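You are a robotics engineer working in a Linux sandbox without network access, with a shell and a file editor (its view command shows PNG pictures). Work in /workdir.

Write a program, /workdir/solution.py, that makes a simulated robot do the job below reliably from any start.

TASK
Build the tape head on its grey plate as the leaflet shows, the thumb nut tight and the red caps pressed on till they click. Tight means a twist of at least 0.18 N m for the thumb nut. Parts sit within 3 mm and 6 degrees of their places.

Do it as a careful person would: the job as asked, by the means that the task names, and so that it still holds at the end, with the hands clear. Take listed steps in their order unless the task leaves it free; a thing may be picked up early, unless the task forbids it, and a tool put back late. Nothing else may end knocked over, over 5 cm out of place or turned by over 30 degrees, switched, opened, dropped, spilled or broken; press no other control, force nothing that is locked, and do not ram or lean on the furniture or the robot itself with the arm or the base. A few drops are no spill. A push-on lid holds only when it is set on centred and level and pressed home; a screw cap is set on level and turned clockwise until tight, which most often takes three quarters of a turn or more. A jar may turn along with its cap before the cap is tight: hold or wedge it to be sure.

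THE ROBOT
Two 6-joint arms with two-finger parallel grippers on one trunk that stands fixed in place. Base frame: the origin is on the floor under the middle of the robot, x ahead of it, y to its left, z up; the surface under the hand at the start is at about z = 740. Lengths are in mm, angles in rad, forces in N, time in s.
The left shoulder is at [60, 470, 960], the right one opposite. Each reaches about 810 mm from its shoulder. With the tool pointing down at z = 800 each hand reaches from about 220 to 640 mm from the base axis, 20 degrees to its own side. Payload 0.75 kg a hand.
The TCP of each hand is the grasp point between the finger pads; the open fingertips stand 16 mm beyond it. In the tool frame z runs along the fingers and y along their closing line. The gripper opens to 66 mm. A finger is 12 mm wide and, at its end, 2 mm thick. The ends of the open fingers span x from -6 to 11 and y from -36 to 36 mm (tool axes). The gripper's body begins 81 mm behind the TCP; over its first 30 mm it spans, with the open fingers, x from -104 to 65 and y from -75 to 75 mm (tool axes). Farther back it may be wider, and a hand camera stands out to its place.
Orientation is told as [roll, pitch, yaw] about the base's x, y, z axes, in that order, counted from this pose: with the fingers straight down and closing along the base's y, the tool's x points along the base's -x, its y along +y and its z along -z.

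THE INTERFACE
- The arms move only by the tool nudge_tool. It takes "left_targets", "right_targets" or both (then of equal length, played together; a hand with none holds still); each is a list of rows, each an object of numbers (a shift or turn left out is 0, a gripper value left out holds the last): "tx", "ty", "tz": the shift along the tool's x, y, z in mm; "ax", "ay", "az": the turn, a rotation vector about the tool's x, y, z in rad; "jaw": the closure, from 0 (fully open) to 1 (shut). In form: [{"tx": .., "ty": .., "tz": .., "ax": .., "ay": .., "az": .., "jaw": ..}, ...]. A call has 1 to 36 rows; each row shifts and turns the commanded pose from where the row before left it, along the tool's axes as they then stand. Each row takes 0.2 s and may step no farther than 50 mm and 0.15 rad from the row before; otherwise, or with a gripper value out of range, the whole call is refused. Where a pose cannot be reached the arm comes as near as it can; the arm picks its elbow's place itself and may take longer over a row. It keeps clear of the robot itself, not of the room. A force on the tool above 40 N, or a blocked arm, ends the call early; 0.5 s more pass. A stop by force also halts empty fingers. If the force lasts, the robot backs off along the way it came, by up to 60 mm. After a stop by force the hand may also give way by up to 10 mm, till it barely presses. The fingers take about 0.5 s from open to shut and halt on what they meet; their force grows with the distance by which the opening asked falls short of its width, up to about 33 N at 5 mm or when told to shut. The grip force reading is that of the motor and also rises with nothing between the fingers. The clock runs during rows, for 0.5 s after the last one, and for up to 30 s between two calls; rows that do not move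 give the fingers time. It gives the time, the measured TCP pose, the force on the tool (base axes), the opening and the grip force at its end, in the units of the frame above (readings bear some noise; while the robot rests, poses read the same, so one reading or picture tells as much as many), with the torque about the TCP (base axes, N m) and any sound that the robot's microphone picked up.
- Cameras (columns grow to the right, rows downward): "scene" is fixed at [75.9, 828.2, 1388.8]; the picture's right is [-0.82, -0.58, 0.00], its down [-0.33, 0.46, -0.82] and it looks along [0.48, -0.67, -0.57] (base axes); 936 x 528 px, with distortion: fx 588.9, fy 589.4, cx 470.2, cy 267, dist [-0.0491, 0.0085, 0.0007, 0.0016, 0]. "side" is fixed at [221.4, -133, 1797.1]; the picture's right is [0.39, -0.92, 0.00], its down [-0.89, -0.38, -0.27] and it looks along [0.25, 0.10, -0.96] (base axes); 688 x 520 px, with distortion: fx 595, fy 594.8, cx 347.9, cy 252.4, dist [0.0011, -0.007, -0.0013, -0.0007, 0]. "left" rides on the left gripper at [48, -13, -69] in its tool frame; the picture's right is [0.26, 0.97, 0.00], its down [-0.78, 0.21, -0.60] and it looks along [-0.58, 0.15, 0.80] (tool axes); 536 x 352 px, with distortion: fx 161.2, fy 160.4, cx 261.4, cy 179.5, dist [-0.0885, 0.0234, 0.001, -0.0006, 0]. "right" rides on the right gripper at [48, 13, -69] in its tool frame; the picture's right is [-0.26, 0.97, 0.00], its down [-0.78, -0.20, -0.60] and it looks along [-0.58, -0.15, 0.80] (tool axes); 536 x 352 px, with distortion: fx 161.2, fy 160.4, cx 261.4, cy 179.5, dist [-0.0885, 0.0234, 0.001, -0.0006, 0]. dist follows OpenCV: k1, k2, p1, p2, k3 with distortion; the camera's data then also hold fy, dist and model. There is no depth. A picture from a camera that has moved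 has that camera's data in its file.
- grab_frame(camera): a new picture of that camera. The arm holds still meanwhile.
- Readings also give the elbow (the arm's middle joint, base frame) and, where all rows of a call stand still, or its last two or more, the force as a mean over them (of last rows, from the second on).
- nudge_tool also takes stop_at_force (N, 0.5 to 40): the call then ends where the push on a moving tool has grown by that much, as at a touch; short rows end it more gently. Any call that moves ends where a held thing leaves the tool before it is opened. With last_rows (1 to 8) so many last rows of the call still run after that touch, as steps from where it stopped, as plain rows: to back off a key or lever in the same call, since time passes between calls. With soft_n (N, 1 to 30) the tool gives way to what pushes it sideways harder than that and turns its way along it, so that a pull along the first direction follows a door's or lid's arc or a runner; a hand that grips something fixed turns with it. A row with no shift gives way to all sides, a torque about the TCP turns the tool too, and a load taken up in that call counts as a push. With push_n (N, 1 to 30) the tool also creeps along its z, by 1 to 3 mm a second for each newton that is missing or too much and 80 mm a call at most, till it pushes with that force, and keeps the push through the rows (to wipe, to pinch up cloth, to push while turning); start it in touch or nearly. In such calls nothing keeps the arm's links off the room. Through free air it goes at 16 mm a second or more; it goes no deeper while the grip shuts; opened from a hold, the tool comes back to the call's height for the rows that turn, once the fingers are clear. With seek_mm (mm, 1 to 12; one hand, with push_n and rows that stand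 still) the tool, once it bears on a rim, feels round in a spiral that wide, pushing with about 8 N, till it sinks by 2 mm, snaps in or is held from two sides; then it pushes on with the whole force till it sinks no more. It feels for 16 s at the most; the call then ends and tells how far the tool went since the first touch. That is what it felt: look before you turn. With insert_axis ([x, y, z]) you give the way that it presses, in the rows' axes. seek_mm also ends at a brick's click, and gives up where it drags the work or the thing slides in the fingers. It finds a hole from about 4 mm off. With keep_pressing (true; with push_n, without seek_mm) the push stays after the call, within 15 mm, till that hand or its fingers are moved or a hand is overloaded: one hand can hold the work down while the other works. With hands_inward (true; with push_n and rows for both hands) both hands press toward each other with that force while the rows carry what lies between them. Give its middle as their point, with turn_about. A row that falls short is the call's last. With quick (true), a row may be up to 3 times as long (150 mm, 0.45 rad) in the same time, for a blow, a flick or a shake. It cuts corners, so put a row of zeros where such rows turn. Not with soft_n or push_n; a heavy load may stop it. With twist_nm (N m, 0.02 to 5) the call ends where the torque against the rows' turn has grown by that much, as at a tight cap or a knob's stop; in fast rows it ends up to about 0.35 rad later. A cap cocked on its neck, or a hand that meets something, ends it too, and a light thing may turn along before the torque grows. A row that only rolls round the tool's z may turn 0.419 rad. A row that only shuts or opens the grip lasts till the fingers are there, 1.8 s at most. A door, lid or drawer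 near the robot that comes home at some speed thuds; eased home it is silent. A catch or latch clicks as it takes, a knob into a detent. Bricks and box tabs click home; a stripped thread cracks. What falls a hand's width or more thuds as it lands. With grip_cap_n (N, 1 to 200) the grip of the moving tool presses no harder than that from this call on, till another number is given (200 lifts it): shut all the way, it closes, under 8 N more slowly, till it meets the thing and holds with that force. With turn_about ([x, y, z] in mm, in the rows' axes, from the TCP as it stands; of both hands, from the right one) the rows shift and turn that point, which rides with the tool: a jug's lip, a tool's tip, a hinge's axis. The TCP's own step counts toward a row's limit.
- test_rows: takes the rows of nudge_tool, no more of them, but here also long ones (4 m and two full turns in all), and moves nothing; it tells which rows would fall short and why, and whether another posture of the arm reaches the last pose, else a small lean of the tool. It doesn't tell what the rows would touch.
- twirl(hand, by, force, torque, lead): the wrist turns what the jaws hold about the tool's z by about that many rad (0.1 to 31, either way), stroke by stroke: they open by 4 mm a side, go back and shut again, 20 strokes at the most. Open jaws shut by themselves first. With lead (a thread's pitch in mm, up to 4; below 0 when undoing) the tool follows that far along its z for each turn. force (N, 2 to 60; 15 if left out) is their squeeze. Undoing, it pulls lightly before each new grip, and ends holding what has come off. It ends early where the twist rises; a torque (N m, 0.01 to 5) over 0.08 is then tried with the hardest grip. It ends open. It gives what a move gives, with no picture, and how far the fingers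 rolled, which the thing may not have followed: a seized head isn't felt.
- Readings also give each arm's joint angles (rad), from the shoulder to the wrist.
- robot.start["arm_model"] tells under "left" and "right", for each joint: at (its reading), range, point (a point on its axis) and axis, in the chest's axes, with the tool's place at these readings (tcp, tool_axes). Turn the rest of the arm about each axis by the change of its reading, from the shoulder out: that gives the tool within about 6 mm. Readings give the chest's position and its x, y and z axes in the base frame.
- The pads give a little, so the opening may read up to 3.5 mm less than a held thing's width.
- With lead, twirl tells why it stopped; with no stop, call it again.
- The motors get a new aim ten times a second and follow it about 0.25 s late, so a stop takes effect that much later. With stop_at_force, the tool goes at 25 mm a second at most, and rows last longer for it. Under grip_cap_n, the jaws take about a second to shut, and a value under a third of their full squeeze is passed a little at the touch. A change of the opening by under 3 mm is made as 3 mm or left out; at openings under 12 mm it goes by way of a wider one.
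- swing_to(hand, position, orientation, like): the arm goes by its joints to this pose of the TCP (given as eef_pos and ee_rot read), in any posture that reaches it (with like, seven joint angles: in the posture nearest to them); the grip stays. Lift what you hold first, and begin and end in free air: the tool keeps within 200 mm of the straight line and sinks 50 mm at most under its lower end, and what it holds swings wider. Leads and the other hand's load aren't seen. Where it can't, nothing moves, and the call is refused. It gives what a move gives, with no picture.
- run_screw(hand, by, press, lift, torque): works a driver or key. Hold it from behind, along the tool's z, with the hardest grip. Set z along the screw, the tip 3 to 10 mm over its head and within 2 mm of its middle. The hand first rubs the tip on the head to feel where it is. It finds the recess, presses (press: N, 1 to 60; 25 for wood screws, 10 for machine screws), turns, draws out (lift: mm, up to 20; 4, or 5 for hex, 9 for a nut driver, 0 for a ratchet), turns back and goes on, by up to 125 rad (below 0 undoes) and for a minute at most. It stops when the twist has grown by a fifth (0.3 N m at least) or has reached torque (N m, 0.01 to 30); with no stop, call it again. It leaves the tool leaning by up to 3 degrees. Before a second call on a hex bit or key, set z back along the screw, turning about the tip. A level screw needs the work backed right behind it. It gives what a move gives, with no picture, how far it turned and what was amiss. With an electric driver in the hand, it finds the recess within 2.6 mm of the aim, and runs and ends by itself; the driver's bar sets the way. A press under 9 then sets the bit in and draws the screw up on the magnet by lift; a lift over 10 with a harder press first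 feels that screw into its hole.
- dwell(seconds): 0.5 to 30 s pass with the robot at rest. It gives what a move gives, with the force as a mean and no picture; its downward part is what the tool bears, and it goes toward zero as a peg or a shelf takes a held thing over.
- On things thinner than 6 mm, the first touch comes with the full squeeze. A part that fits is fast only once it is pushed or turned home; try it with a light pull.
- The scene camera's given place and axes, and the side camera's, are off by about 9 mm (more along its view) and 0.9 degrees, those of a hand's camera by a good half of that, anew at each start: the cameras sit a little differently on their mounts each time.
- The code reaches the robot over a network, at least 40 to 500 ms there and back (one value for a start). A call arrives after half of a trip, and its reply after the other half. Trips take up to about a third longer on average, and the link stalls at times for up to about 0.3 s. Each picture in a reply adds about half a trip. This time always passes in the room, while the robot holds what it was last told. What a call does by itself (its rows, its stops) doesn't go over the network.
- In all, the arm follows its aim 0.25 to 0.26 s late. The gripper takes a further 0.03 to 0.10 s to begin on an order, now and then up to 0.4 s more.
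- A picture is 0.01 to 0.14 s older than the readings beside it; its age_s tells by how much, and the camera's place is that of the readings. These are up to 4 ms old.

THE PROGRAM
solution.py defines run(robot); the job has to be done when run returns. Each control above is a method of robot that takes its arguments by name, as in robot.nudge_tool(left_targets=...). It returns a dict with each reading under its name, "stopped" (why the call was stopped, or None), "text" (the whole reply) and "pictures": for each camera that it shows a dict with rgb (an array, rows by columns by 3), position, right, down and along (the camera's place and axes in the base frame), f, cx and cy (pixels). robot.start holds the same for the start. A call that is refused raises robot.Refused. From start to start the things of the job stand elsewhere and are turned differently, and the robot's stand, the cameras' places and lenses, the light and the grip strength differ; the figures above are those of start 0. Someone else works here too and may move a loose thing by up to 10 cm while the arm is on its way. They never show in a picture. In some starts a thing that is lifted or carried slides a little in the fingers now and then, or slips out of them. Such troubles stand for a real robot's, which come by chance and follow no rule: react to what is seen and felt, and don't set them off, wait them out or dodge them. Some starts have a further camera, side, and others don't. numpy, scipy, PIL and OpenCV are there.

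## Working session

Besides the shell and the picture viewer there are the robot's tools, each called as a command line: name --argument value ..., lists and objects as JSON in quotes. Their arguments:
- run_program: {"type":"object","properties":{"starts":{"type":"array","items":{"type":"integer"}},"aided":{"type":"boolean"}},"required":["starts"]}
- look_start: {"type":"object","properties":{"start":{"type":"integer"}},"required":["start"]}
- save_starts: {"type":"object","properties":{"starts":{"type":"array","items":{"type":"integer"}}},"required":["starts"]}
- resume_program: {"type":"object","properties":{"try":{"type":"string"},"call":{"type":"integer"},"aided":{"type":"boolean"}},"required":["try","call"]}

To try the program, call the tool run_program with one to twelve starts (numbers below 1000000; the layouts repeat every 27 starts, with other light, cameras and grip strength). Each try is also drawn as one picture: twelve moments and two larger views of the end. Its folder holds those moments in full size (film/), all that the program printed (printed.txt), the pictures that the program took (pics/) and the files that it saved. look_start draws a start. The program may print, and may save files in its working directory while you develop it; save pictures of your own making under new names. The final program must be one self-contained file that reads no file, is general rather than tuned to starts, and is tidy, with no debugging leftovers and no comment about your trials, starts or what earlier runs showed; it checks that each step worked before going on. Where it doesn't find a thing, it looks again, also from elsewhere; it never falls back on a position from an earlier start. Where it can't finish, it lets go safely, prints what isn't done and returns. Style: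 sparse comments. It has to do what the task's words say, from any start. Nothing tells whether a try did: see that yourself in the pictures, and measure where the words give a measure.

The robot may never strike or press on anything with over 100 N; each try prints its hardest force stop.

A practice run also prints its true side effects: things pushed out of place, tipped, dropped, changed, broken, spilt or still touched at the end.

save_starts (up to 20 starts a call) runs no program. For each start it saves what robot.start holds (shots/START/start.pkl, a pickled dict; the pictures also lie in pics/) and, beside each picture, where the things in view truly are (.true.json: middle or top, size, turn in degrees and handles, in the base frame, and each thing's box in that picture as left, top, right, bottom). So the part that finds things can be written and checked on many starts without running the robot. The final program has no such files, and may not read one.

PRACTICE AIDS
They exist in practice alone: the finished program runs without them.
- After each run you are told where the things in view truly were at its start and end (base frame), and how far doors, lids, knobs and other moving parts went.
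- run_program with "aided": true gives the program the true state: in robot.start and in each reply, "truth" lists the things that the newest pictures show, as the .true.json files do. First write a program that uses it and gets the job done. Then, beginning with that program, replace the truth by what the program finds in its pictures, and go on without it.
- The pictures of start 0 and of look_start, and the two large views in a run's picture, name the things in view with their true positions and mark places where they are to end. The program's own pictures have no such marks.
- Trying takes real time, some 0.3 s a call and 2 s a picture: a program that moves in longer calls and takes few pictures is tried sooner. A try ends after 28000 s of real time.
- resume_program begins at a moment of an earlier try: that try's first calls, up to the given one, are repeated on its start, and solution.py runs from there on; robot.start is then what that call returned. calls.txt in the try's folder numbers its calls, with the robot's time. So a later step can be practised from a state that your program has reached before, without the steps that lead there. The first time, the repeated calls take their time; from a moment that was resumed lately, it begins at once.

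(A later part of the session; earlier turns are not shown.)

```bash
cd /workdir && cat src/a_geom.py src/b_things.py src/c_view.py src/d_world.py
```

```text
"""Builds the tape head with two soft arms, guided by their hand cameras.

Lengths are in mm, and heights count from the bench top. Poses are 4 x 4 matrices; small
changes of a pose are six numbers, a shift in mm and a rotation vector in mrad.
"""
import functools
import itertools

import cv2
import numpy as np
from scipy.spatial import ConvexHull
from scipy.spatial.transform import Rotation

BENCH = 740.0
X, Y, Z = range(3)


# ---------------------------------------------------------------- geometry

def shift(x=0.0, y=0.0, z=0.0):
    pose = np.eye(4)
    pose[:3, 3] = x, y, z
    return pose


def turn(axis, angle):
    pose, i, j = np.eye(4), (axis + 1) % 3, (axis + 2) % 3
    pose[i, i] = pose[j, j] = np.cos(angle)
    pose[j, i] = np.sin(angle)
    pose[i, j] = -pose[j, i]
    return pose


def change(six):
    pose = shift(*six[:3])
    pose[:3, :3] = cv2.Rodrigues(np.asarray(six[3:], float) / 1000)[0]
    return pose


def as_six(pose):
    return np.r_[pose[:3, 3], Rotation.from_matrix(pose[:3, :3]).as_rotvec() * 1000]


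def inv(pose):
    back = np.eye(4)
    back[:3, :3] = pose[:3, :3].T
    back[:3, 3] = -pose[:3, 3] @ pose[:3, :3]
    return back


def carry(pose, points):
    return points @ pose[:3, :3].T + pose[:3, 3]


def norm(vectors):
    return np.sqrt(np.sum(np.square(vectors), -1))


def wrap(angle, period=2 * np.pi):
    return (angle + period / 2) % period - period / 2


def tilt_of(pose):
    return np.arccos(np.clip(pose[Z, Z], -1, 1))


def circle(count):
    angle = np.arange(count) * 2 * np.pi / count
    return np.stack([np.cos(angle), np.sin(angle), 0 * angle], 1)


def line(a, b, step=2.5):
    a, b = np.asarray(a, float), np.asarray(b, float)
    count = max(2, int(norm(b - a) / step))
    return a + (np.arange(count)[:, None] + 0.5) / count * (b - a)


def slopes(pose_at, state, slots, frame):
    """How a pose changes, in the axes of frame, with the given slots of the state."""
    before, after = inv(frame), inv(pose_at(state)) @ frame
    out = np.zeros((6, len(state)))
    for slot in slots:
        moved = state.copy()
        moved[slot] += 1e-4
        d = (before @ pose_at(moved) @ after - np.eye(4)) * 1e4
        out[:, slot] = d[0, 3], d[1, 3], d[2, 3], d[2, 1] * 1e3, d[0, 2] * 1e3, d[1, 0] * 1e3
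    return out


class Tube:
    """An upright cylinder. Its crisp edges: b(ottom), t(op), s(ides), h(ole); and from below u(nderside), o(pening)."""

    def __init__(self, low, high, radius, bore=0.0, edges='btsh', at=(0.0, 0.0)):
        self.low, self.high, self.radius, self.bore = low, high, radius, bore
        self.edges, self.at = edges, np.array([*at, 0.0])
        around = circle(int(8 + radius * 0.7))
        levels = np.linspace(low, high, 2 + int((high - low) / 9))
        self.skin = np.vstack([self.at + around * radius + (0, 0, z) for z in levels])

    def outline(self, eye):
        """Yields edge points with their tangents and outward directions."""
        for edge, out, up in (('b', 1, -1), ('t', 1, 1), ('h', -1, 1), ('u', 1, -1), ('o', -1, -1)):
            radius, z = self.radius if out > 0 else self.bore, self.high if up > 0 else self.low
            if edge in self.edges and radius and (edge in 'bt' or up * (eye[Z] - z) > 0):
                around = circle(int(np.clip(radius * 3, 20, 90)))
                yield (self.at + around * radius + (0, 0, z), np.cross((0, 0, 1), around),
                       around * out + (0, 0, up))
        away = (eye - self.at)[:2]
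        if 's' in self.edges and norm(away) > self.radius:
            for side in (1, -1):
                angle = np.arctan2(away[1], away[0]) + side * np.arccos(self.radius / norm(away))
                out = np.array([np.cos(angle), np.sin(angle), 0])
                foot = self.at + out * self.radius
                yield line(foot + (0, 0, self.low), foot + (0, 0, self.high), 2), (0, 0, 1), out

    def hides(self, points, eye, grow):
        ray = eye - points + 1e-9
        a = (self.low - grow - points[:, Z]) / ray[:, Z]
        b = (self.high + grow - points[:, Z]) / ray[:, Z]
        enter, leave = np.maximum(np.minimum(a, b), 0), np.minimum(np.maximum(a, b), 1)
        start, ray = (points - self.at)[:, :2], ray[:, :2]
        nearest = np.clip(-np.sum(start * ray, 1) / np.sum(ray * ray, 1), enter, leave)
        least, first, last = (norm(start + t[:, None] * ray) for t in (nearest, enter, leave))
        return (leave > enter) & (least < self.radius + grow) & (np.maximum(first, last) > self.bore - grow)

    def gap(self, points):
        reach = norm((points - self.at)[:, :2])
        inward = self.bore - reach if self.bore else -np.inf
        return np.maximum(np.maximum(reach - self.radius, inward),
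                          np.maximum(self.low - points[:, Z], points[:, Z] - self.high))


class Hull:
    """A convex solid, with crisp edges given as (from, to, outward direction)."""

    def __init__(self, corners, edges=()):
        self.skin, self.edges = np.array(corners, float), edges
        self.planes = np.unique(ConvexHull(self.skin).equations.round(4), axis=0)

    def outline(self, eye):
        for a, b, out in self.edges:
            along = np.subtract(b, a)
            yield line(a, b, 1.5 + norm(along) / 100), along / norm(along), out

    def hides(self, points, eye, grow):
        height = points @ self.planes[:, :3].T + self.planes[:, 3] - grow
        rate = (eye - points) @ self.planes[:, :3].T + 1e-9
        enter = np.where(rate < 0, -height / rate, 0).max(1)
        leave = np.where(rate > 0, -height / rate, 1).min(1)
        return np.minimum(leave, 1) > np.maximum(enter, 0)

    def gap(self, points):
        return (points @ self.planes[:, :3].T + self.planes[:, 3]).max(1)


def box(xs, ys, zs, edges='', pose=np.eye(4), step=None):
    spans, crisp = np.array([xs, ys, zs], float), []
    for axis, ends in itertools.product(range(3), itertools.product((0, 1), repeat=2)):
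        if ('s' if axis == Z else 'bt'[ends[1]]) in edges:
            others, pair, out = [k for k in range(3) if k != axis], np.zeros((2, 3)), np.zeros(3)
            pair[:, axis], pair[:, others] = spans[axis], spans[others, ends]
            out[others] = 2 * np.array(ends) - 1
            crisp.append((*carry(pose, pair), pose[:3, :3] @ out))
    solid = Hull(carry(pose, np.array(list(itertools.product(*spans)))), crisp)
    if step:
        grid = [np.linspace(a, b, 2 + int((b - a) / step)) for a, b in spans]
        solid.skin = carry(pose, np.array(list(itertools.product(*grid))))
    return solid


# ---------------------------------------------------------------- the things of the job

class Kind:
    """A shape with its colour and, for a part, where the finger pads take it."""

    def __init__(self, name, tint, solids, width=0.0, grip_height=0.0, depth=6.0, aside=0.0, play=10.0):
        self.name, self.tint, self.solids = name, tint, solids
        self.width, self.grip_height, self.depth, self.aside, self.play = width, grip_height, depth, aside, play
        self.skin = np.vstack([solid.skin for solid in solids])
        self.height, self.radius = self.skin[:, Z].max(), norm(self.skin[:, :2]).max()
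        first = solids[0]
        self.mark = first.skin.mean(0) * (1, 1, 0.3) if isinstance(first, Hull) else np.array([0, 0.78 * first.radius, first.high])

    def resting(self, tilt, heading=0.0):
        """The pose with its top tilted toward heading, its middle over the origin and its lowest point on the ground."""
        pose = turn(Z, heading) @ turn(Y, tilt) @ shift(z=-self.height / 2)
        return shift(z=-carry(pose, self.skin)[:, Z].min()) @ pose


SPINDLE, POCKET = (0.0, 60.0), (-40.0, -104.0)
NEAR_POST, MIDDLE_POST, END_POST = (-36.0, -52.0), (42.0, -28.0), (36.0, -98.0)
MAT, PLATE_TOP, SPINDLE_TOP, POST_TOP, POCKET_TOP = 1.2, 13.7, 98.5, 70.0, 25.3

PLATE = Kind('plate', 'grey', [
    box((-68, 68), (-125, 125), (0, PLATE_TOP), 'bts', step=12),
    Tube(PLATE_TOP, 81, 6, 0, 'bs', SPINDLE), Tube(81, SPINDLE_TOP, 4, 0, 's', SPINDLE),
    box((-16.5, 16.5), (-10.5, 10.5), (PLATE_TOP, POCKET_TOP), 't', shift(*POCKET), step=8),
    *[tube for post in (NEAR_POST, MIDDLE_POST, END_POST) for tube in (
        Tube(PLATE_TOP, 22, 7, 0, 'bts', post), Tube(22, 61, 5, 0, 'ts', post),
        Tube(61, POST_TOP, 4, 0, 'ts', post))]])
LEAFLET = Kind('leaflet', 'pale', [
    box((0, 2), (-210, 210), (0, 300), 'bs', turn(Y, 0.349), step=14),
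    box((2, 145), (-210, 210), (0, 3), 'b', step=20),
    Hull([(x, y, z) for x, z in ((3, 0), (145, 0), (55, 145)) for y in (-190, 190)])])
ROBOT_BASE = box((-200, 165), (-298, 298), (-100, 65))
WALL = Kind('wall', 'grey', [box((0, 40), (-900, 900), (0, 900), 'b')])
RING = Kind('brake ring', 'brown', [Tube(0, 10.2, 22, 6.15)], 43, 7, 4.5)
HUB = Kind('reel hub', 'dark', [Tube(0, 3.4, 60, 0, 'bt'), Tube(3.4, 29, 36.5, 34.2, 'tsh'),
                                Tube(3.4, 33.7, 11.8, 6.15, 'th')], 23.6, 26, 8, play=6)
ROLL = Kind('tape roll', 'brown', [Tube(0, 30.3, 54.9, 37.3)], 17.6, 25, 5, aside=46.1, play=7)
DISC = Kind('clamp disc', 'blue', [Tube(0, 3.4, 45.8, 0, 'bt'), Tube(3.4, 15.3, 14.5, 6.1, 'bth')], 29, 11, 5)
SLEEVE = Kind('spacer sleeve', 'pale', [Tube(0, 11.8, 11.1, 6.2, 'th')], 22, 7.5, 5)
NUT = Kind('thumb nut', 'brass', [Tube(5, 17, 15.2, 4.2, 'thu'), Tube(0, 5, 9.5, 4.2, 'uo')], 30, 12, 6)
GUIDE = Kind('guide roller', 'pale', [Tube(0, 4, 14.2, 0, 'b'), Tube(4, 35, 11, 0, 's'),
                                      Tube(35, 38, 14.2, 5.25, 'th')], 28, 26, 6)
PINCH = Kind('pinch roller', 'dark', [Tube(1.2, 36.8, 15.8, 0, 'bts'), Tube(36.8, 37.8, 8, 5.25, 'th')], 32, 25, 8)
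CAP = Kind('red cap', 'red', [Tube(0, 11.9, 9.1, 0, 'bts'), Tube(11.9, 13.8, 7.1, 0, 't')], 18, 8, 5)
WIPER = Kind('felt wiper', 'felt', [box((-7, 7), (-12.8, 12.8), (0, 45.6), 'bts', step=7)], 26, 34, 8)
NUT_TWIST = 0.18
PARTS = {RING: 1, HUB: 1, ROLL: 1, DISC: 1, SLEEVE: 1, NUT: 1, PINCH: 1, GUIDE: 2, CAP: 3, WIPER: 1}


class Site:
    """A part's place on the plate, with the heights of its foot: home, meeting its pin, and as low as it is carried."""

    def __init__(self, kind, at, seat, entry, stop=None):
        self.kind, self.at, self.seat, self.entry, self.stop = kind, at, seat, entry, stop or seat
        self.caught = entry - min(6, (entry - self.stop) / 2)
        self.part, self.fast = None, kind not in (NUT, CAP)

    @property
    def done(self):
        return self.part is not None and self.fast


def leaflet_steps():
    posts = NEAR_POST, MIDDLE_POST, END_POST
    return [Site(RING, SPINDLE, 14, SPINDLE_TOP), Site(HUB, SPINDLE, 24, SPINDLE_TOP), Site(ROLL, SPINDLE, 27.5, 53, 35),
            Site(DISC, SPINDLE, 58, SPINDLE_TOP), Site(SLEEVE, SPINDLE, 74, SPINDLE_TOP),
            Site(NUT, SPINDLE, 86, SPINDLE_TOP, 92.5),
            *[Site(kind, post, 24, POST_TOP) for kind, post in zip((PINCH, GUIDE, GUIDE), posts)],
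            *[Site(CAP, post, 63, POST_TOP, 64) for post in posts], Site(WIPER, POCKET, 14, POCKET_TOP)]


@functools.lru_cache(maxsize=64)
def fingers(opening):
    """Two wedges and their thumb loops, in the tool frame."""
    wedges, loops = [], []
    for side in (1, -1):
        def point(x, out, back):
            return x, side * (opening / 2 + out), 16 - back
        far = [point(-1.79 - 0.356 * back, 0.08 + 0.098 * back, back) for back in (2, 58)]
        near = [point(7.96 + 0.203 * back, 2.23 + 0.429 * back, back) for back in (2, 44)]
        tip = [point(x, 0, 0) for x in (1, 6.6)]
        wedges.append(Hull([point(x, out, back) for back in (0, 62) for x in (-1.8 - 0.356 * back, 8 + 0.203 * back)
                            for out in (0.08 + 0.098 * back, 2.23 + 0.46 * back)],
                           [(*far, (-1, -side, 0)), (*near, (1, side, 0)), (*tip, (0, -side, 1))]))
        loops.append(Hull([point(x, out, back) for out in (7, 36)
                           for x, back in ((14, 46), (22, 51), (26, 62), (22, 90), (-24, 90), (-24, 62))]))
    return wedges, loops


FINGERTIP = np.array([5.0, 0, 16])
HAND = [box((-28, 24), (-72, 72), (-112, -74)), box((22, 65), (-26, 26), (-95, -58)), box((-40, 40), (-42, 42), (-240, -110)),
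        Hull([(x, y, z) for x, z in ((-25, -100), (-104, -94), (-118, -122), (-80, -143), (-25, -130)) for y in (-23, 23)])]

# ---------------------------------------------------------------- pictures

class View:
    """One picture of a hand camera, with its colours sorted into tints."""

    def __init__(self, picture):
        self.lens = [picture[key] for key in ('f', 'fy', 'cx', 'cy')] + list(picture['dist'][:4])
        self.rgb = cv2.GaussianBlur(np.asarray(picture['rgb'], np.float32), (0, 0), 0.6)
        self.rows, self.columns = self.rgb.shape[:2]
        some = self.rgb[::3, ::3].reshape(-1, 3)
        most, least = some.max(1), some.min(1)
        neutral = some[(most > 70) & (most < 245) & (least > 0.7 * most)]
        cast = np.median(neutral / neutral.mean(1, keepdims=True), 0) if len(neutral) > 200 else 1
        hue, saturation, value = cv2.split(cv2.cvtColor(self.rgb / np.float32(cast), cv2.COLOR_RGB2HSV))
        green = (hue > 130) & (hue < 195)
        bench = green & (saturation > 0.4) & (value > 40)
        value = value / (np.percentile(value[bench], 60) if bench.sum() > 500 else 125)
        colour, warm = (saturation - 0.3) * value, (hue + 30) % 360 - 30
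        bench = green & (colour > 0.07)
        dull = ~bench & (colour < 0.1)
        yellow = (warm > 30) & (warm < 110) & (saturation > 0.1) & (value > 0.45)
        masks = {'bench': bench, 'grey': dull, 'dark': dull & (value < 0.85), 'pale': dull & (value > 0.55),
                 'red': (warm < 12) & (saturation > 0.3) & (value > 0.3),
                 'brown': (warm > 5) & (warm < 50) & (saturation > 0.2) & (value > 0.2),
                 'blue': (hue > 200) & (hue < 250) & (saturation > 0.4) & (value > 0.4),
                 'brass': yellow | (self.rgb[..., :2].min(2) > 240), 'felt': yellow | dull & (value < 0.5), 'finger': dull & (value < 0.6)}
        self.tints = {name: cv2.GaussianBlur(mask.astype(np.float32), (0, 0), 0.7) for name, mask in masks.items()}

    def pixels(self, points):
        fx, fy, cx, cy, k1, k2, p1, p2 = self.lens
        depth = np.maximum(points[..., Z], 1e-3)
        x, y = np.clip(points[..., X] / depth, -5, 5), np.clip(points[..., Y] / depth, -5, 5)
        r2 = x * x + y * y
        k = 1 + k1 * r2 + k2 * r2 * r2
        return np.stack([fx * (x * k + 2 * p1 * x * y + p2 * (r2 + 2 * x * x)) + cx,
                         fy * (y * k + p1 * (r2 + 2 * y * y) + 2 * p2 * x * y) + cy], -1)

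    def shows(self, pixels):
        u, v = pixels[..., 0], pixels[..., 1]
        return (u > 5) & (u < self.columns - 6) & (v > 5) & (v < self.rows - 6)

    @staticmethod
    def sample(image, pixels, method=cv2.INTER_LINEAR):
        return cv2.remap(image, pixels.astype(np.float32), None, method, borderMode=cv2.BORDER_REPLICATE)

    def across(self, image, pixels, normals, reach):
        """Profiles of the image across an edge, from inside to outside in half pixels."""
        steps = np.arange(-int(2 * reach), int(2 * reach) + 1) / 2
        middle = pixels[:, None] + steps[:, None] * normals[:, None]
        beside = (normals[:, ::-1] * (1, -1))[:, None]
        return steps, sum(self.sample(image, middle + k * beside, cv2.INTER_CUBIC) for k in (-1, 0, 1)) / 3


def peak(steps, strength, reach):
    """The place and height of the best peak within reach in each profile."""
    off, before, after = steps / reach[:, None], np.roll(strength, 1, 1), np.roll(strength, -1, 1)
    heights = strength * ((strength >= before) & (strength >= after) & (np.abs(off) <= 1))
    best = np.arange(len(strength)), np.argmax(heights * np.exp(-0.5 * off ** 2), 1)
    between = 0.5 * (before - after)[best] / np.minimum((before - 2 * strength + after)[best], -1e-6)
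    return steps[best[1]] + np.clip(between, -1, 1) / 2, heights[best]


class Track:
    """The edges of one body in one view, and how they pull on its pose before the camera."""

    def __init__(self, view, body, slope):
        self.view, self.body, self.slope = view, body, slope
        self.count, self.match, self.size, self.vacant, self.spread, self.chosen_at = 0, 0.0, 0.0, 0.0, 0.0, np.inf

    def select(self, pose, blinds, framed=True):
        """Picks the edge points in sight; blinds are (pose, solids, margin) of what may hide them."""
        solids, eye = self.body.kind.solids, inv(pose)[:3, 3]
        edges = [np.broadcast_arrays(*edge) for solid in solids for edge in solid.outline(eye)]
        points, tangents, outward = (np.vstack(part) for part in zip(*edges))
        if not self.body.parent:
            points[:, Z] = np.maximum(points[:, Z], MAT)
        seen = carry(pose, points)
        keep = np.nonzero(self.view.shows(self.view.pixels(seen)) & (seen[:, Z] > 20) | (not framed))[0]
        for solid in solids:
            keep = keep[~solid.hides(points[keep], eye, -0.15)]
        for other, hiders, margin in blinds:
            back = inv(other)
            for solid in hiders:
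                keep = keep[~solid.hides(carry(back, seen[keep]), back[:3, 3], margin)]
        self.points, self.tangents, self.outward = points[keep], tangents[keep], outward[keep]
        beyond = self.points + 0.8 * self.outward
        self.rim = ~np.any([solid.hides(2 * beyond - eye, eye, -0.15) for solid in solids], 0)
        self.count, self.chosen_at = len(keep), pose[:3, 3]

    @property
    def merit(self):
        return np.where(self.good, 1, -1.5).sum()

    def verdict(self):
        """How much this view speaks for the body being there, from -1 to 1."""
        return (2 * self.match - 1) * min(1, self.size / (12 + self.body.kind.radius))

    def project(self, pose):
        seen = carry(pose, self.points)
        pixels = self.view.pixels(seen)
        rates = np.stack([self.view.pixels(seen + step) - pixels for step in np.eye(3) * 0.01], 2) * 100
        along, out = (np.einsum('nij,nj->ni', rates, v @ pose[:3, :3].T) for v in (self.tangents, self.outward))
        normals = along[:, ::-1] * (1, -1) / (norm(along)[:, None] + 1e-9)
        normals *= np.where(np.sum(normals * out, 1) < 0, -1, 1)[:, None]
        pull = np.einsum('nij,ni->nj', rates, normals)
        return pixels, normals, np.hstack([pull, np.cross(seen, pull) / 1000]), np.minimum(norm(along), 1.2)

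    def measure(self, pose, doubt, widest, narrowing):
        """Normal equations for a change of pose. Far edges are sought by tint, near ones by contrast."""
        view, tint = self.view, self.body.kind.tint
        pixels, normals, rows, spacing = self.project(pose)
        spread = np.sqrt(np.maximum(np.sum(rows @ doubt * rows, 1), 0))
        reach = np.maximum(np.minimum(2.5 * spread + 1.5, widest) * narrowing, 1.5)
        steps, mask = view.across(view.tints[tint], pixels, normals, reach.max() + 2.5)
        miss, height = peak(steps, -np.gradient(mask, axis=1), reach)
        trust = (self.rim & (height > 0.07)) * 1.0
        near = np.nonzero(reach < 3)[0]
        if len(near):
            steps, colours = view.across(view.rgb, pixels[near], normals[near], 5)
            slope = 2 * np.gradient(colours, axis=1)
            on_bench, green = peak(steps, slope @ ((0, 1, -1) if tint == 'blue' else (-1, 1, 0)), reach[near])
            anywhere, contrast = peak(steps, norm(slope), reach[near])
            outside = view.sample(view.tints['bench'], (pixels[near] + (on_bench[:, None] + 2) * normals[near])[None])[0]
            clear = self.rim[near] & (outside > 0.5) & (green > 8)
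            miss[near] = np.where(clear, on_bench, anywhere)
            trust[near] = np.where(clear, 1, 0.6 * (contrast > 10))
        scale = np.maximum(0.35, reach / 4)
        weight = trust * spacing / 4 / (scale ** 2 + miss ** 2)
        self.pixels, self.spread, self.good = pixels, np.median(spread), (trust > 0) & (np.abs(miss) < 0.8)
        within = np.array([pixels - depth * normals for depth in (1.5, 3)])
        inside, empty = view.sample(view.tints[tint], within).max(0) > 0.4, view.sample(view.tints['bench'], within).min(0) > 0.5
        self.size = max(spacing[self.rim].sum(), 1e-6)
        self.match, self.vacant = (np.sum(flags * self.rim * spacing) / self.size for flags in (self.good & inside, empty))
        return rows.T @ (weight[:, None] * rows), rows.T @ (weight * miss)


# ---------------------------------------------------------------- where things are

STANDING = np.array([1, 1, 0.02, 0.05, 0.05, 0.05])


class Body:
    """A thing that stands on the bench, or rides on a parent: the plate or an arm."""

    def __init__(self, kind, slots, parent=None):
        self.kind, self.slots, self.parent, self.base, self.belief = kind, slots, parent, np.eye(4), 0.0

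    def pose_at(self, state):
        pose = self.base @ change(state[self.slots])
        return self.parent.pose_at(state) @ pose if self.parent else pose

    def all_slots(self):
        return np.r_[self.slots, self.parent.slots] if self.parent else self.slots


def agreement(tracks):
    """The share of the expected outlines that is seen."""
    return sum(track.match * track.size for track in tracks.values()) / (sum(track.size for track in tracks.values()) + 10)


class World:
    """One Kalman filter over the errors of both arms and the poses of all bodies."""

    def __init__(self):
        self.state, self.cover, self.bodies = np.zeros(0), np.zeros((0, 0)), []
        self.unused, self.dice = [], np.random.default_rng(0)

    def new_slots(self, sigmas):
        slots = len(self.state) + np.arange(len(sigmas))
        self.state, self.cover = np.pad(self.state, (0, len(sigmas))), np.pad(self.cover, (0, len(sigmas)))
        self.loosen(slots, sigmas)
        return slots

    def loosen(self, slots, sigmas, keep=1.0):
        self.state[slots] *= keep
        self.cover[slots] *= keep
        self.cover[:, slots] *= keep
        self.cover[slots, slots] += np.square(sigmas)

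    def pose(self, thing):
        return thing.pose_at(self.state)

    def put(self, body, pose, sigmas, parent=None):
        body.parent, body.base = parent, inv(self.pose(parent)) @ pose if parent else pose
        self.loosen(body.slots, sigmas, keep=0.0)

    def add(self, kind, pose, sigmas):
        body = Body(kind, self.unused.pop() if self.unused else self.new_slots(np.zeros(6)))
        self.put(body, pose, sigmas)
        self.bodies.append(body)
        return body

    def remove(self, body):
        self.bodies.remove(body)
        self.unused.append(body.slots)

    def is_free(self, kind, pose):
        core = carry(pose, kind.skin * 0.7 + (0, 0, 3))
        return all(solid.gap(carry(inv(self.pose(body)), core)).min() > 0 for body in self.bodies for solid in body.kind.solids)

    def blinds(self, arm, state, body=None):
        """What stands before or near a body as the camera sees it, in the camera's frame."""
        back = inv(arm.camera_at(state))
        out = [(back @ arm.pose_at(state), arm.wedges + arm.loops, 0.8)]
        aim = (back @ body.pose_at(state))[:3, 3] if body else None
        for other in self.bodies:
            pose = back @ other.pose_at(state)
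            if body:
                spans = sum((b.kind.radius + b.kind.height) / norm(c) for b, c in ((body, aim), (other, pose[:3, 3])))
                if other is body or norm(aim / norm(aim) - pose[:3, 3] / norm(pose[:3, 3])) > spans:
                    continue
            out.append((pose, other.kind.solids, 0.8 if other.parent is arm else 0.4))
        return out

    def fit(self, view, arm, bodies, cover=None, widest=24, guess=None):
        """The state, its covariance and the tracks that the view would give; nothing is kept."""
        cover = self.cover if cover is None else cover
        state, known = (self.state if guess is None else guess).copy(), np.linalg.inv(cover)
        for _ in range(3):
            camera = arm.camera_at(state)
            own = slopes(arm.camera_at, state, arm.slots, camera)
            tracks = [Track(view, body, slopes(body.pose_at, state, body.all_slots(), camera) - own) for body in bodies]
            for narrowing in (1, 0.75, 0.55, 0.4, 0.28, 0.2, 0.13, 0.09, 0.06, 0.06):
                back, weight, pull = inv(arm.camera_at(state)), known.copy(), known @ (self.state - state)
                for track in tracks:
                    pose = back @ track.body.pose_at(state)
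                    if norm(pose[:3, 3] - track.chosen_at) > 3:
                        track.select(pose, self.blinds(arm, state, track.body) if track.body is not arm.jaws else [])
                    if track.count >= 6:
                        a, b = track.measure(pose, track.slope @ cover @ track.slope.T, widest, narrowing)
                        weight += track.slope.T @ a @ track.slope
                        pull += track.slope.T @ b
                state = state + np.linalg.solve(weight, pull)
            if norm(as_six(back @ camera)[3:]) < 10:
                break
        cover = np.linalg.inv(weight)
        return state, (cover + cover.T) / 2, {track.body: track for track in tracks if track.count >= 6}

    def accept(self, state, cover):
        """Large corrections are not quite linear, and so leave some doubt behind."""
        self.state, self.cover = state, cover + np.diag(0.08 * (state - self.state)) ** 2

    def learn(self, view, arm, bodies):
        """Takes in a view, leaving out the bodies that don't match it, and returns the tracks."""
        state, cover, tracks = self.fit(view, arm, bodies)
        if tracks and np.median([track.spread for track in tracks.values()]) > 3:
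            for _ in range(24):
                if agreement(tracks) > 0.65:
                    break
                guess = self.state + 1.5 * np.linalg.cholesky(self.cover) @ self.dice.standard_normal(len(state))
                other = self.fit(view, arm, bodies, guess=guess)
                print('   restart %.2f %.2f' % (agreement(tracks), agreement(other[2])))  #D
                if agreement(other[2]) > max(0.5, agreement(tracks) + 0.1):
                    state, cover, tracks = other
        matching = [body for body, track in tracks.items() if track.match > 0.3]
        if any(track.good.sum() > 3 for body, track in tracks.items() if body not in matching):
            state, cover, again = self.fit(view, arm, matching, guess=state if agreement(tracks) > 0.5 else None)
            tracks.update(again)
        self.accept(state, cover)
        return tracks
```

```bash
cd /workdir && cat src/e_arm.py src/f_room.py src/g_plan.py src/h_find.py src/z_run.py
```

```text
# ---------------------------------------------------------------- the arms

UPPER_ARM, FOREARM, WRIST = 305.86, 300.03, 199.75
FLANGE = shift(WRIST) @ turn(Y, np.pi / 2)
DOWN = turn(Y, np.pi)
JOINT_LOW = np.array([-3.0, -1.5, 0.2, -2.9, 0.15, -2.9])
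JOINT_HIGH = np.array([3.0, 1.38, 2.85, 2.9, 2.12, 2.9])
LEAST_ELBOW = 0.35
MOUNTS = {'left': (48, -12.6, -69.1, -543.6, -418.4, 1264.0), 'right': (48, 12.6, -69.1, -448.3, -582.4, 1758.8)}
ROW_KEYS = ('tx', 'ty', 'tz', 'ax', 'ay', 'az')


def forward(q):
    """The tool's pose from the shoulder. q: yaw, lean of the upper arm, elbow, roll, wrist, twist."""
    return (turn(Z, q[0]) @ turn(Y, q[1] - np.pi / 2) @ shift(UPPER_ARM) @ turn(Y, q[2]) @ shift(FOREARM)
            @ turn(X, q[3]) @ turn(Y, q[4]) @ turn(X, q[5]) @ FLANGE)


def backward(pose):
    pose = pose @ inv(FLANGE)
    x, y, z = pose[:3, 3]
    elbow = np.arccos(np.clip((x * x + y * y + z * z - UPPER_ARM ** 2 - FOREARM ** 2) / (2 * UPPER_ARM * FOREARM), -1, 1))
    yaw = np.arctan2(y, x)
    lean = np.arctan2(np.hypot(x, y), z) - np.arctan2(FOREARM * np.sin(elbow), UPPER_ARM + FOREARM * np.cos(elbow))
    rest = inv(turn(Z, yaw) @ turn(Y, lean + elbow - np.pi / 2)) @ pose
    return np.array([yaw, lean, elbow, np.arctan2(rest[1, 0], -rest[2, 0]), np.arccos(np.clip(rest[0, 0], -1, 1)),
                     np.arctan2(rest[0, 1], rest[0, 2])])


def jacobian(q):
    """Shift (mm) and turn (rad) of the tool per rad of each joint, in the base's axes."""
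    here = forward(q)
    return slopes(forward, q, range(6), shift(*here[:3, 3])) / np.array([1, 1, 1, 1e3, 1e3, 1e3])[:, None]


def displaced(q, offset):
    """Joints that shift the tool by about offset while the wrist stays as it is."""
    goal, q = forward(q)[:3, 3] + offset, q.copy()
    for _ in range(5):
        rates = jacobian(q)[:3, :3]
        q[:3] += np.linalg.solve(rates.T @ rates + 1500 * np.eye(3), rates.T @ (goal - forward(q)[:3, 3]))
    return q


def weight_levers(q):
    """Roughly the torque (N m) that the arm's own weight puts on each joint."""
    upper, fore = np.sin(q[1]), np.sin(q[1] + q[2])
    hand = fore * np.cos(q[4]) + np.cos(q[1] + q[2]) * np.cos(q[3]) * np.sin(q[4])
    return np.array([0, 7.5 * upper + 4 * fore + 0.7 * hand, 4 * fore + 0.7 * hand,
                     -0.7 * fore * np.sin(q[3]) * np.sin(q[4]),
                     0.7 * (fore * np.cos(q[3]) * np.cos(q[4]) + np.cos(q[1] + q[2]) * np.sin(q[4])), 0])


class Linkage:
    """An arm's joint readings, and the errors that lie between them and the true pose of its tool."""

    RESIDUE = np.array([0.5, 0.5, 0.5, 2, 2, 2])

    def __init__(self, world, name):
        self.world, self.name = world, name
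        self.side = 1 if name == 'left' else -1
        self.shoulder = shift(60, 470 * self.side, 960 - BENCH)
        self.offsets, self.flex, self.stand, self.tip, self.residue, self.mount = groups = [
            world.new_slots(sigmas) for sigmas in ([35, 35, 35, 70, 45, 50], [0.01, 3, 3, 10, 10, 0.01], [3, 3, 4, 6, 6, 3],
                                                   [1, 0.5, 1, 4, 4, 4], self.RESIDUE, [5, 5, 5, 6, 6, 6])]
        self.slots = np.concatenate(groups)
        # The joints' offsets turn the tool by degrees but shift it by millimetres only.
        rates = jacobian(backward(inv(self.shoulder) @ shift(350, 300 * self.side, 150) @ DOWN))[:3] / 1000
        block = np.ix_(self.offsets, self.offsets)
        world.cover[block] = np.linalg.inv(np.linalg.inv(world.cover[block]) + rates.T @ rates / 7 ** 2)
        self.jaws = Body(None, world.new_slots(np.full(6, 0.01)), self)
        self.looked_from = None

    def read(self, reply):
        """Blends the joint angles with the tool's pose, as both readings bear noise."""
        angles = np.array(reply[self.name + '_joint angles'])[[0, 1, 3, 4, 5, 6]]
        q = angles * (-self.side, 1, 1, -self.side, 1, -self.side) + (0, 0.1955, -0.1957, 0, -0.0005, 0)
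        told = shift(*reply[self.name + '_eef_pos']) @ shift(z=-BENCH)
        told[:3, :3] = Rotation.from_euler('xyz', reply[self.name + '_ee_rot']).as_matrix() @ DOWN[:3, :3]
        self.told = told = inv(self.shoulder) @ told
        here, noise = forward(q), np.array([0.2, 0.2, 0.2, 1e-3, 1e-3, 1e-3])
        miss = np.r_[told[:3, 3] - here[:3, 3], as_six(told @ inv(here))[3:] / 1000] / noise
        rates = jacobian(q) / noise[:, None]
        self.q = q + np.linalg.solve(rates.T @ rates + np.eye(6) / 5e-4 ** 2, rates.T @ miss)
        self.opening = reply[self.name + '_gripper_width']
        self.wedges, self.loops = fingers(self.opening)
        self.jaws.kind = Kind('fingers', 'finger', self.wedges)

    def bend(self, state, q):
        return (state[self.offsets] + state[self.flex] * weight_levers(q)) / 1000

    def pose_at(self, state, q=None):
        q = self.q if q is None else q
        return (self.shoulder @ change(state[self.stand]) @ forward(q + self.bend(state, q))
                @ change(state[self.tip] + state[self.residue]))

    def camera_at(self, state):
        return self.pose_at(state) @ change(state[self.mount] * (1, 1, 1, 0, 0, 0)) @ change(MOUNTS[self.name]) \
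            @ change(state[self.mount] * (0, 0, 0, 1, 1, 1))

    def joints_for(self, pose):
        state = self.world.state
        q = backward(inv(self.shoulder @ change(state[self.stand])) @ pose @ inv(change(state[self.tip] + state[self.residue])))
        return q - self.bend(state, q - self.bend(state, q))

    def reachable(self, pose):
        """The pose, tilted about the TCP as far as it takes to keep the elbow from straightening."""
        outward = np.arctan2(*(pose[:2, 3] - self.shoulder[:2, 3])[::-1])
        frame = shift(*pose[:3, 3]) @ turn(Z, outward)
        for tilt in np.arange(0, 0.3, 0.005):
            tilted = frame @ turn(Y, -tilt) @ inv(frame) @ pose
            if self.joints_for(tilted)[2] > LEAST_ELBOW:
                break
        return tilted

    def age(self):
        """The part of the error that no model explains holds only near where it was seen."""
        here = forward(self.q)
        moved = as_six(inv(self.looked_from) @ here) if self.looked_from is not None else np.zeros(6)
        keep = 0.85 * np.exp(-norm(moved[:3]) / 150 - norm(moved[3:]) / 700)
        self.world.loosen(self.residue, self.RESIDUE * np.sqrt(1 - keep ** 2), keep)
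        self.looked_from = here


class Stopped(Exception):
    """A move ended early."""


class Arm(Linkage):
    """Moves a linkage. Its joints are soft, so each is aimed past its goal by its sag and friction."""

    FRICTION = np.array([3, 10, 7, 2, 4, 3]) / 1000
    SAG = np.array([0, 1.7, 1.8, 0, 0, 0]) / 1000
    STIFFNESS = np.array([100, 240, 230, 40, 110, 20.0])

    def __init__(self, robot, world, name, sounds):
        super().__init__(world, name)
        self.robot, self.sounds, self.held = robot, sounds, None
        self.trim = np.array([-self.FRICTION, self.FRICTION])
        self.take(robot.start)
        self.aim, self.adrift, self.shut = self.told, False, False

    @property
    def pose(self):
        return self.world.pose(self)

    def take(self, reply):
        self.read(reply)
        self.reply, self.force = reply, np.array(reply[self.name + '_force'])
        self.sounds.append(str(reply.get('heard') or ''))

    def swing(self, q):
        """An absolute move, after which the commanded pose is known again."""
        aim, self.adrift = forward(q - self.SAG * weight_levers(q)), False
        goal = shift(z=BENCH) @ self.shoulder @ aim
        like = np.insert((q - (0, 0.1955, -0.1957, 0, 0, 0)) * (-self.side, 1, 1, -self.side, 1, -self.side), 2, 0)
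        self.take(self.robot.swing_to(
            hand=self.name, position=goal[:3, 3].tolist(), like=like.tolist(),
            orientation=Rotation.from_matrix(goal[:3, :3] @ DOWN[:3, :3]).as_euler('xyz').tolist()))
        self.aim = aim
        self.check()

    def send(self, rows, **options):
        self.take(self.robot.nudge_tool(**{self.name + '_targets': rows}, **options))
        self.check()

    def check(self):
        """A stop, or a row that falls short, leaves the commanded pose known only roughly."""
        if self.reply['stopped'] or 'out of reach' in self.reply['text']:
            self.aim, self.adrift = self.told, True
        if self.reply['stopped']:
            raise Stopped(self.reply['stopped'])

    def follow(self, path, push=0.0, learn=True):
        """Runs through joint positions, a row each, and ends pushing down with push (N)."""
        if self.adrift:
            self.swing(self.q)
        sense, last, rows = np.zeros(6), self.q, []
        q_before = self.q  #D
        for q in [*path, path[-1]]:
            sense, last = np.clip(sense + (q - last) / 1.5e-3, -1, 1), q
            extra = ((1 - sense) * self.trim[0] + (1 + sense) * self.trim[1]) / 2 - self.SAG * weight_levers(q)
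            if push:
                extra = extra - jacobian(q)[Z] / 1000 * push / self.STIFFNESS
            goal, start = forward(q + extra), self.aim
            whole = as_six(inv(start) @ goal)
            count = 1 + int(max(norm(whole[:3]) / 45, norm(whole[3:]) / 140))
            for k in range(count):
                aim = start @ change(whole * (k + 1) / count)
                step = as_six(inv(self.aim) @ aim) / (1, 1, 1, 1e3, 1e3, 1e3)
                rows.append(dict(zip(ROW_KEYS, step.tolist())))
                self.aim = aim
        for first in range(0, len(rows), 36):
            self.send(rows[first:first + 36])
        if learn and not self.adrift:
            LOG.append((self.name, len(path), sense.copy(), path[-1] - self.q, self.trim.copy(), path[-1] - q_before, self.q.copy()))  #D
            miss = np.clip(path[-1] - self.q, -0.015, 0.015) * (np.abs(sense) > 0.6)
            self.trim += miss * np.where(np.array([sense < 0, sense > 0]), 0.8, 0.3)
            band = np.clip((self.trim[1] - self.trim[0]) / 2, 0.3 * self.FRICTION, 2.5 * self.FRICTION)
            lead = np.where(sense > 0, self.trim[1] - band, self.trim[0] + band)
            self.trim = np.clip([lead - band, lead + band], -0.04, 0.04)

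    def slide(self, goal, step=4.0, **options):
        """A straight move of the tool, by step (mm) a row."""
        start = self.pose
        whole = as_six(inv(start) @ self.reachable(goal))
        count = 1 + int(max(norm(whole[:3]), norm(whole[3:]) / 6) / step)
        self.follow([self.joints_for(start @ change(whole * (k + 1) / count)) for k in range(count)], **options)

    def settle(self, goal, within=0.4, tries=5):
        def miss():
            return norm((goal[:3, 3] - self.pose[:3, 3]) * (1, 1, 0.5))

        goal = self.reachable(goal)
        for _ in range(tries):
            if miss() < within and norm(as_six(inv(goal) @ self.pose)[3:]) < 15 * within:
                break
            self.slide(goal)
        if miss() > 3:
            raise Stopped('the hand does not get to its place')

    def roll(self, by, step=0.4, **options):
        """Turns the last joint alone, clockwise as the tool looks."""
        count = 1 + int(abs(by) / step)
        self.aim = self.aim @ turn(Z, by)
        self.send([{'az': by / count}] * count, **options)

    def twist(self):
        """The torque against a clockwise roll, with the joint's friction in it."""
        return -np.dot(self.reply[self.name + '_moment'], self.told[:3, Z])

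    def grip(self, opening):
        self.shut = opening == 0
        self.send([{'jaw': float(np.clip(1 - opening / 66, 0, 1))}])

    def view(self):
        self.age()
        return View(self.robot.grab_frame(camera=self.name)['pictures'][self.name])


# ---------------------------------------------------------------- keeping clear

def stance(place, heading, lean):
    """The tool at a place, turned to a heading and leaning that way about its closing line."""
    return shift(*place) @ turn(Z, heading) @ turn(Y, -lean) @ DOWN


def heading_of(pose):
    return np.arctan2(-pose[0, 1], pose[1, 1])


class Room:
    """The obstacles as they are known now, for one hand with a given opening and load."""

    def __init__(self, world, arm, opening, load=None, ignore=()):
        self.arm, self.load = arm, load
        bodies = [body for body in world.bodies if body not in ignore and not isinstance(body.parent, Arm)]
        self.cloud = np.vstack([carry(world.pose(body), body.kind.skin) for body in bodies] + [[(0, 0, -999)]])
        self.walls = [(inv(world.pose(body)), solid, 4 * (body.kind is WALL))
                      for body in bodies if body.kind in (WALL, LEAFLET) for solid in body.kind.solids]
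        self.walls.append((np.eye(4), ROBOT_BASE, 15))
        wedges, loops = fingers(round(opening))
        self.solids = [(s, 2.0) for s in wedges] + [(s, 5.0) for s in loops] + [(s, 9.0) for s in HAND]
        self.corners = np.vstack([solid.skin for solid, _ in self.solids])
        self.margins = np.concatenate([[margin] * len(solid.skin) for solid, margin in self.solids])

    def spare(self, tool):
        """The least room (mm) left beyond the margins, up to 25."""
        corners = carry(tool, self.corners)
        rooms = [np.where(self.margins > 2, corners[:, Z] - self.margins, 25)]
        rooms += [solid.gap(carry(back, corners)) - self.margins - extra for back, solid, extra in self.walls]
        near = carry(inv(tool), self.cloud)
        near = near[norm(near - (0, 0, -100)) < 215]
        rooms += [solid.gap(near) - margin for solid, margin in self.solids]
        if self.load:
            kind, pose = self.load
            rooms += [solid.gap(carry(inv(pose), near)) - 4 for solid in kind.solids]
            rooms += [solid.gap(carry(back @ tool @ pose, kind.skin)) - 4 for back, solid, _ in self.walls]
            rooms.append(carry(tool @ pose, kind.skin)[:, Z] - 4)
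        return min(25, np.concatenate(rooms).min())

    def route(self, start, goal):
        """Joint positions from start to goal: up, across and down, as low and direct as is clear."""
        def tool(q):
            return self.arm.pose_at(self.arm.world.state, q)

        a, b, best = tool(start)[:3, 3], tool(goal)[:3, 3], None
        allowed = min(0, self.spare(tool(start)), self.spare(tool(goal))) - 1
        options = itertools.product((0, 20, 45, 75, 110, 160), (0, 45, 100, 170, 250))
        for rise, back in sorted(options, key=lambda option: option[0] + 1.5 * option[1]):
            top = max(a[Z], b[Z]) + rise
            stops = [start, displaced(start, (-back, 0, top - a[Z])), displaced(goal, (-back, 0, top - b[Z])), goal]
            if any(np.any(q < JOINT_LOW) or np.any(q > JOINT_HIGH) for q in stops[1:3]):
                continue
            legs, room = [], 25
            for p, r in zip(stops, stops[1:]):
                count = int(np.ceil(np.abs((r - p) * (550, 550, 450, 200, 260, 180)).max() / 20))
                legs.append([p + (r - p) * (k + 1) / count for k in range(count)])
            for pose in map(tool, itertools.chain(*legs)):
                apart = min(norm(pose[:2, 3] - a[:2]), norm(pose[:2, 3] - b[:2]))
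                room = min(room, self.spare(pose) - min(8, apart / 5))
                if best and room <= best[0] or room < -30:
                    break
            else:
                up, across, down = legs
                best = room, up + across[:2] + across[2:-2][1::2] + across[2:][-2:] + down + [goal]
            if room >= allowed:
                break
        return best[1] if best and best[0] > allowed - 6 else None

# ---------------------------------------------------------------- choosing how to hold a part

LEANS = (0.0, 0.15, 0.3, 0.45, 0.6, 0.7, 0.8, 0.9)
SPINS = (0.0, *[side * spin for spin in (0.15, 0.3, 0.45, 0.6, 0.8, 1.0, 1.2, 1.45, 1.7, 2.0) for side in (1, -1)])


class Grasp:
    """A way to hold a part; tool is the tool's pose in a frame at the part's foot, facing its heading."""

    def __init__(self, arm, kind, lean, variant):
        self.arm, self.kind, self.lean = arm, kind, lean
        self.across, self.may_fit = kind is WIPER and variant < 0, kind is not NUT or lean < 0.2
        self.width = 14 if self.across else kind.width
        self.opening = min(66, self.width + 2 * kind.play)
        floor = 3.4 if kind is DISC else 0
        height = max(kind.grip_height, floor + 2 + kind.depth * np.cos(lean) + 5 * np.sin(lean))
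        self.tool = stance((0, kind.aside * variant, height), 0, lean) @ shift(0 if kind is NUT else -2, 0, kind.depth - 16)

    def slack(self, along, across, up, about_along, about_across):
        """Sigmas for the held part's own axes, from those along and across the finger pads."""
        sigmas = np.array([along, across, up, about_along, about_across, 3])
        return sigmas[[1, 0, 2, 4, 3, 5]] if self.across else sigmas

    def at(self, place, heading):
        return shift(*place[:3, 3]) @ turn(Z, heading) @ self.tool

    def headings(self, place):
        """Headings to try, each with how far it is turned from the arm's own direction."""
        outward = np.arctan2(*(place[:2, 3] - self.arm.shoulder[:2, 3])[::-1])
        if self.kind is not WIPER:
            return [(outward + spin, spin) for spin in SPINS]
        spin = wrap(np.arctan2(place[1, 0], place[0, 0]) + self.across * np.pi / 2 - outward, np.pi)
        return [(outward + s, s) for s in (spin, spin - np.copysign(np.pi, spin)) if abs(s) < 2.2]

    def best_heading(self, room, place, rises):
        """(cost, heading) for the part at place, and lifted from there by each of the rises."""
        best = np.inf, None
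        for heading, spin in self.headings(place):
            cost = 0.6 * spin ** 2 + (self.lean - 0.15) ** 2
            if cost > best[0]:
                continue
            tools = [shift(z=rise) @ self.at(place, heading) for rise in rises]
            q = np.array([self.arm.joints_for(tool) for tool in tools])
            if np.any(q < JOINT_LOW + (0, 0, 0.22, 0, 0.07, 0)) or np.any(q > JOINT_HIGH - 0.05):
                continue
            cost += 5 * max(0, 0.95 - q[:, 2].min()) ** 2 + 5 * max(0, 0.7 - q[:, 4].min()) ** 2
            if cost < best[0]:
                spare = min(room.spare(tool) for tool in tools)
                if spare > -2:
                    best = min(best, (cost + 1.5 * (max(0, 12 - spare) / 12) ** 2, heading), key=lambda pair: pair[0])
        return best


def grasps(arms, kind):
    variants = (1, -1) if kind in (ROLL, WIPER) else (1,)
    return [Grasp(arm, kind, lean, variant) for arm in arms for lean in LEANS for variant in variants]



# ---------------------------------------------------------------- finding things

def grid(xs, ys, step):
    x, y = np.meshgrid(np.arange(*xs, step), np.arange(*ys, step), indexing='ij')
    return np.stack([x, y, 0 * x], -1).astype(float)


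class Finder:
    """Looks for things in one view by sliding their outlines over the bench."""

    def __init__(self, world, arm, view):
        self.world, self.arm, self.view = world, arm, view

    @property
    def back(self):
        return inv(self.arm.camera_at(self.world.state))

    def tint(self, name, points, back):
        seen = carry(back, points)
        pixels = self.view.pixels(seen)
        shown = self.view.shows(pixels) & (seen[..., Z] > 20)
        u, v = np.moveaxis(np.rint(pixels * shown[..., None]).astype(int), -1, 0)
        return self.view.tints[name][v, u] * shown

    def in_sight(self, points, body=None):
        seen = carry(self.back, points)
        keep = np.nonzero(self.view.shows(self.view.pixels(seen)) & (seen[:, Z] > 20))[0]
        for pose, solids, margin in self.world.blinds(self.arm, self.world.state, body):
            back = inv(pose)
            for solid in solids:
                keep = keep[~solid.hides(carry(back, seen[keep]), back[:3, 3], margin)]
        return np.isin(np.arange(len(points)), keep)

    def probes(self, kind, pose, apart, back):
        """Points just inside and just outside a thing's outline, from its origin."""
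        track, eye = Track(self.view, Body(kind, None), None), inv(back)[:3, 3]
        track.select(back @ pose, [], framed=False)
        points = carry(pose, track.points)
        rim = np.nonzero(track.rim & (points[:, Z] < 70))[0]
        rim = rim[::1 + len(rim) // 48]
        across = np.cross(track.tangents[rim] @ pose[:3, :3].T, points[rim] - eye)
        across *= np.sign(np.sum(across * (track.outward[rim] @ pose[:3, :3].T), 1))[:, None]
        across *= apart / (norm(across)[:, None] + 1e-9)
        return points[rim] - across - pose[:3, 3], points[rim] + across - pose[:3, 3]

    def scan(self, kind, rests, spots, apart):
        """The best poses, with their scores, for a thing that rests in one of the ways at one of the spots."""
        back, found = self.back, []
        for rest in rests:
            marks = spots + carry(rest, kind.mark)
            likely = np.nonzero(self.tint(kind.tint, marks, back) > 0.4)
            places = spots[likely][self.in_sight(marks[likely])]
            cells = np.floor(places[:, :2] / (60 + kind.radius)) @ (1, 1000)
            for cell in np.unique(cells):
                group = places[cells == cell]
                inner, outer = self.probes(kind, shift(*group.mean(0)) @ rest, apart, back)
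                if len(inner) < 6:
                    continue
                inner, outer = group[:, None] + inner, group[:, None] + outer
                edge = self.tint(kind.tint, inner, back) * (1 - self.tint(kind.tint, outer, back))
                scores = edge.mean(1)
                scores *= np.minimum(1, 3 * self.tint('bench', outer, back).mean(1) + (group[:, Z] > 0))
                found += [(scores[k], shift(*group[k]) @ rest) for k in np.nonzero(scores > 0.8 * max(0.3, scores.max()))[0]]
        best = []
        for score, pose in sorted(found, key=lambda pair: -pair[0]):
            if len(best) < 4 and all(norm(pose[:3, 3] - other[:3, 3]) > kind.radius for _, other in best):
                best.append((score, pose))
        return best

    def confirm(self, kind, poses, sigmas, least, widest):
        """Fits the edges from each of the poses, and takes the thing into the world if they match."""
        world, best = self.world, None
        body = world.add(kind, poses[0], sigmas)
        for pose in poses:
            world.put(body, pose, sigmas)
            state, cover, tracks = world.fit(self.view, self.arm, [body], widest=widest)
            track = tracks.get(body)
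            if track: print('   try', kind.name, pose[:3, 3], '%.0f %.2f %d' % (track.size, track.match, track.merit), np.degrees(tilt_of(body.pose_at(state))).round())  #D
            if track and track.match > least and track.size > 8 and (not best or track.merit > best[0]):
                best = track.merit, track.verdict(), pose, state, cover
        if not best:
            return world.remove(body)
        _, body.belief, pose, state, cover = best
        world.put(body, pose, sigmas)
        world.accept(state, cover)
        return body

    def front_edge(self):
        """Where the green of the bench begins, ahead of the robot."""
        y = self.arm.pose[Y, 3]
        spots = grid((150, 700), (y - 150, y + 150), 3)
        green = self.tint('bench', spots, self.back) > 0.6
        starts = spots[green.argmax(0), 0, X][green.sum(0) > 15]
        return np.median(starts) if len(starts) > 30 else None

    def plate(self, front):
        spots = grid((front + 100, front + 300), (-300, 500), 10)
        for score, pose in self.scan(PLATE, [turn(Z, k * np.pi / 24) for k in range(-12, 12)], spots, 9)[:1]:
            print('   plate', score)  #D
            return self.confirm(PLATE, [pose, pose @ turn(Z, np.pi)], (30, 30, 0.02, 0.05, 0.05, 100), 0.55, 14)

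    def leaflet(self, plate):
        x, y = self.world.pose(plate)[:2, 3]
        spots = grid((x + 72, x + 160), (y - 75, y + 75), 5)
        for score, pose in self.scan(LEAFLET, [turn(Z, k * 0.03) for k in range(-10, 11)], spots, 6)[:1]:
            print('   leaflet', score)  #D
            return self.confirm(LEAFLET, [pose], (10, 5, 1, 3, 10, 40), 0.35, 6)

    def align(self, leaflet):
        """Slides the leaflet along its foot to where paper, and no bench, is seen."""
        pose, along, offsets = self.world.pose(leaflet), np.arange(-330, 330, 3), np.arange(-90, 91, 3)
        foot = carry(pose, np.outer(along, (0, 1, 0)) + (7, 0, 4))
        paper = (self.tint('pale', foot, self.back) - self.tint('bench', foot, self.back)) * self.in_sight(foot, leaflet)
        scores = np.sign(210 - np.abs(along - offsets[:, None])) @ paper - np.abs(offsets) / 4
        if offsets[scores.argmax()]: print('   align', offsets[scores.argmax()])  #D
        if abs(offsets[scores.argmax()]) > 5:
            self.world.put(leaflet, pose @ shift(y=offsets[scores.argmax()]), (4, 5, 1, 3, 10, 20))

    def has_hole(self, kind, pose):
        """Whether the top is darker in its middle than around it."""
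        top = np.vstack([circle(6) * 1.5, circle(12) * (kind.radius + kind.solids[0].bore) / 2]) + (0, 0, kind.height)
        light = self.view.sample(self.view.rgb, self.view.pixels(carry(self.back @ pose, top))[None])[0, :, :2].sum(1)
        return light[:6].min() < 0.8 * np.percentile(light[6:], 20)

    def on_pin(self, kind, seat, rises):
        """Adds a part that is at its seat, or higher up on its pin."""
        for score, pose in self.scan(kind, [shift(*-seat[:3, 3]) @ seat], seat[:3, 3] + np.outer(rises, (0, 0, 1)), 2.8)[:1]:
            return self.confirm(kind, [pose], (0.5, 0.5, 2, 10, 10, 0.05), 0.55, 5)

    def tumbled(self, kind, spots):
        """Adds a dropped part at one of the spots. It may stand on something, lean, lie or be upside down."""
        tilts, sigmas = (0.2, 0.45, 0.7) if kind.radius > 20 else (0.4, 0.8, 1.2, 1.6), (4, 4, 4, 150, 150, 0.05)
        rests = [np.eye(4)] + [kind.resting(tilt, heading) for tilt in tilts for heading in np.arange(8) * np.pi / 4]
        poses = [pose for rest in rests for score, pose in self.scan(kind, [rest], spots, 2.8)[:2] if score > 0.4]
        part = self.confirm(kind, poses, sigmas, 0.55, 7) if poses else None
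        if part and kind is NUT:
            pose = self.world.pose(part)
            self.world.remove(part)
            return self.confirm(kind, [pose, *[pose @ shift(z=z) @ turn(X, np.pi) for z in (18, 22)]], sigmas, 0.55, 4)
        return part

    def parts(self, kinds, spots):
        """Adds the loose parts that stand at any of the spots. Tall ones go first, as they hide the others."""
        distance = norm(spots - inv(self.back)[:3, 3])
        for kind in sorted(kinds, key=lambda kind: -kind.height):
            rests = [turn(Z, k * np.pi / 10) for k in range(10 if kind is WIPER else 1)]
            for score, pose in self.scan(kind, rests, spots[distance < min(600, 38 * kind.radius)], 2.8):
                if score > 0.5 and self.in_sight(carry(pose, kind.mark[None])).all() and self.world.is_free(kind, pose):
                    print('   score %.2f' % score, end='')  #D
                    part = self.confirm(kind, [pose], (20, 20, 0.02, 0.05, 0.05, 200 if kind is WIPER else 0.05), 0.55, 5)
                    if part and kind in (NUT, SLEEVE) and not self.has_hole(kind, self.world.pose(part)):
                        print('   no hole')  #D
                        self.world.remove(part)


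def run(robot):
    job = Job(robot)
    try:
        job.find_plate()
        job.search(job.missing, least=len(LOOKOUTS))
        for site in job.sites:
            job.fill(site)
    except (Lost, *job.mishaps) as trouble:
        print('Stopped:', trouble)
    job.leave()
```

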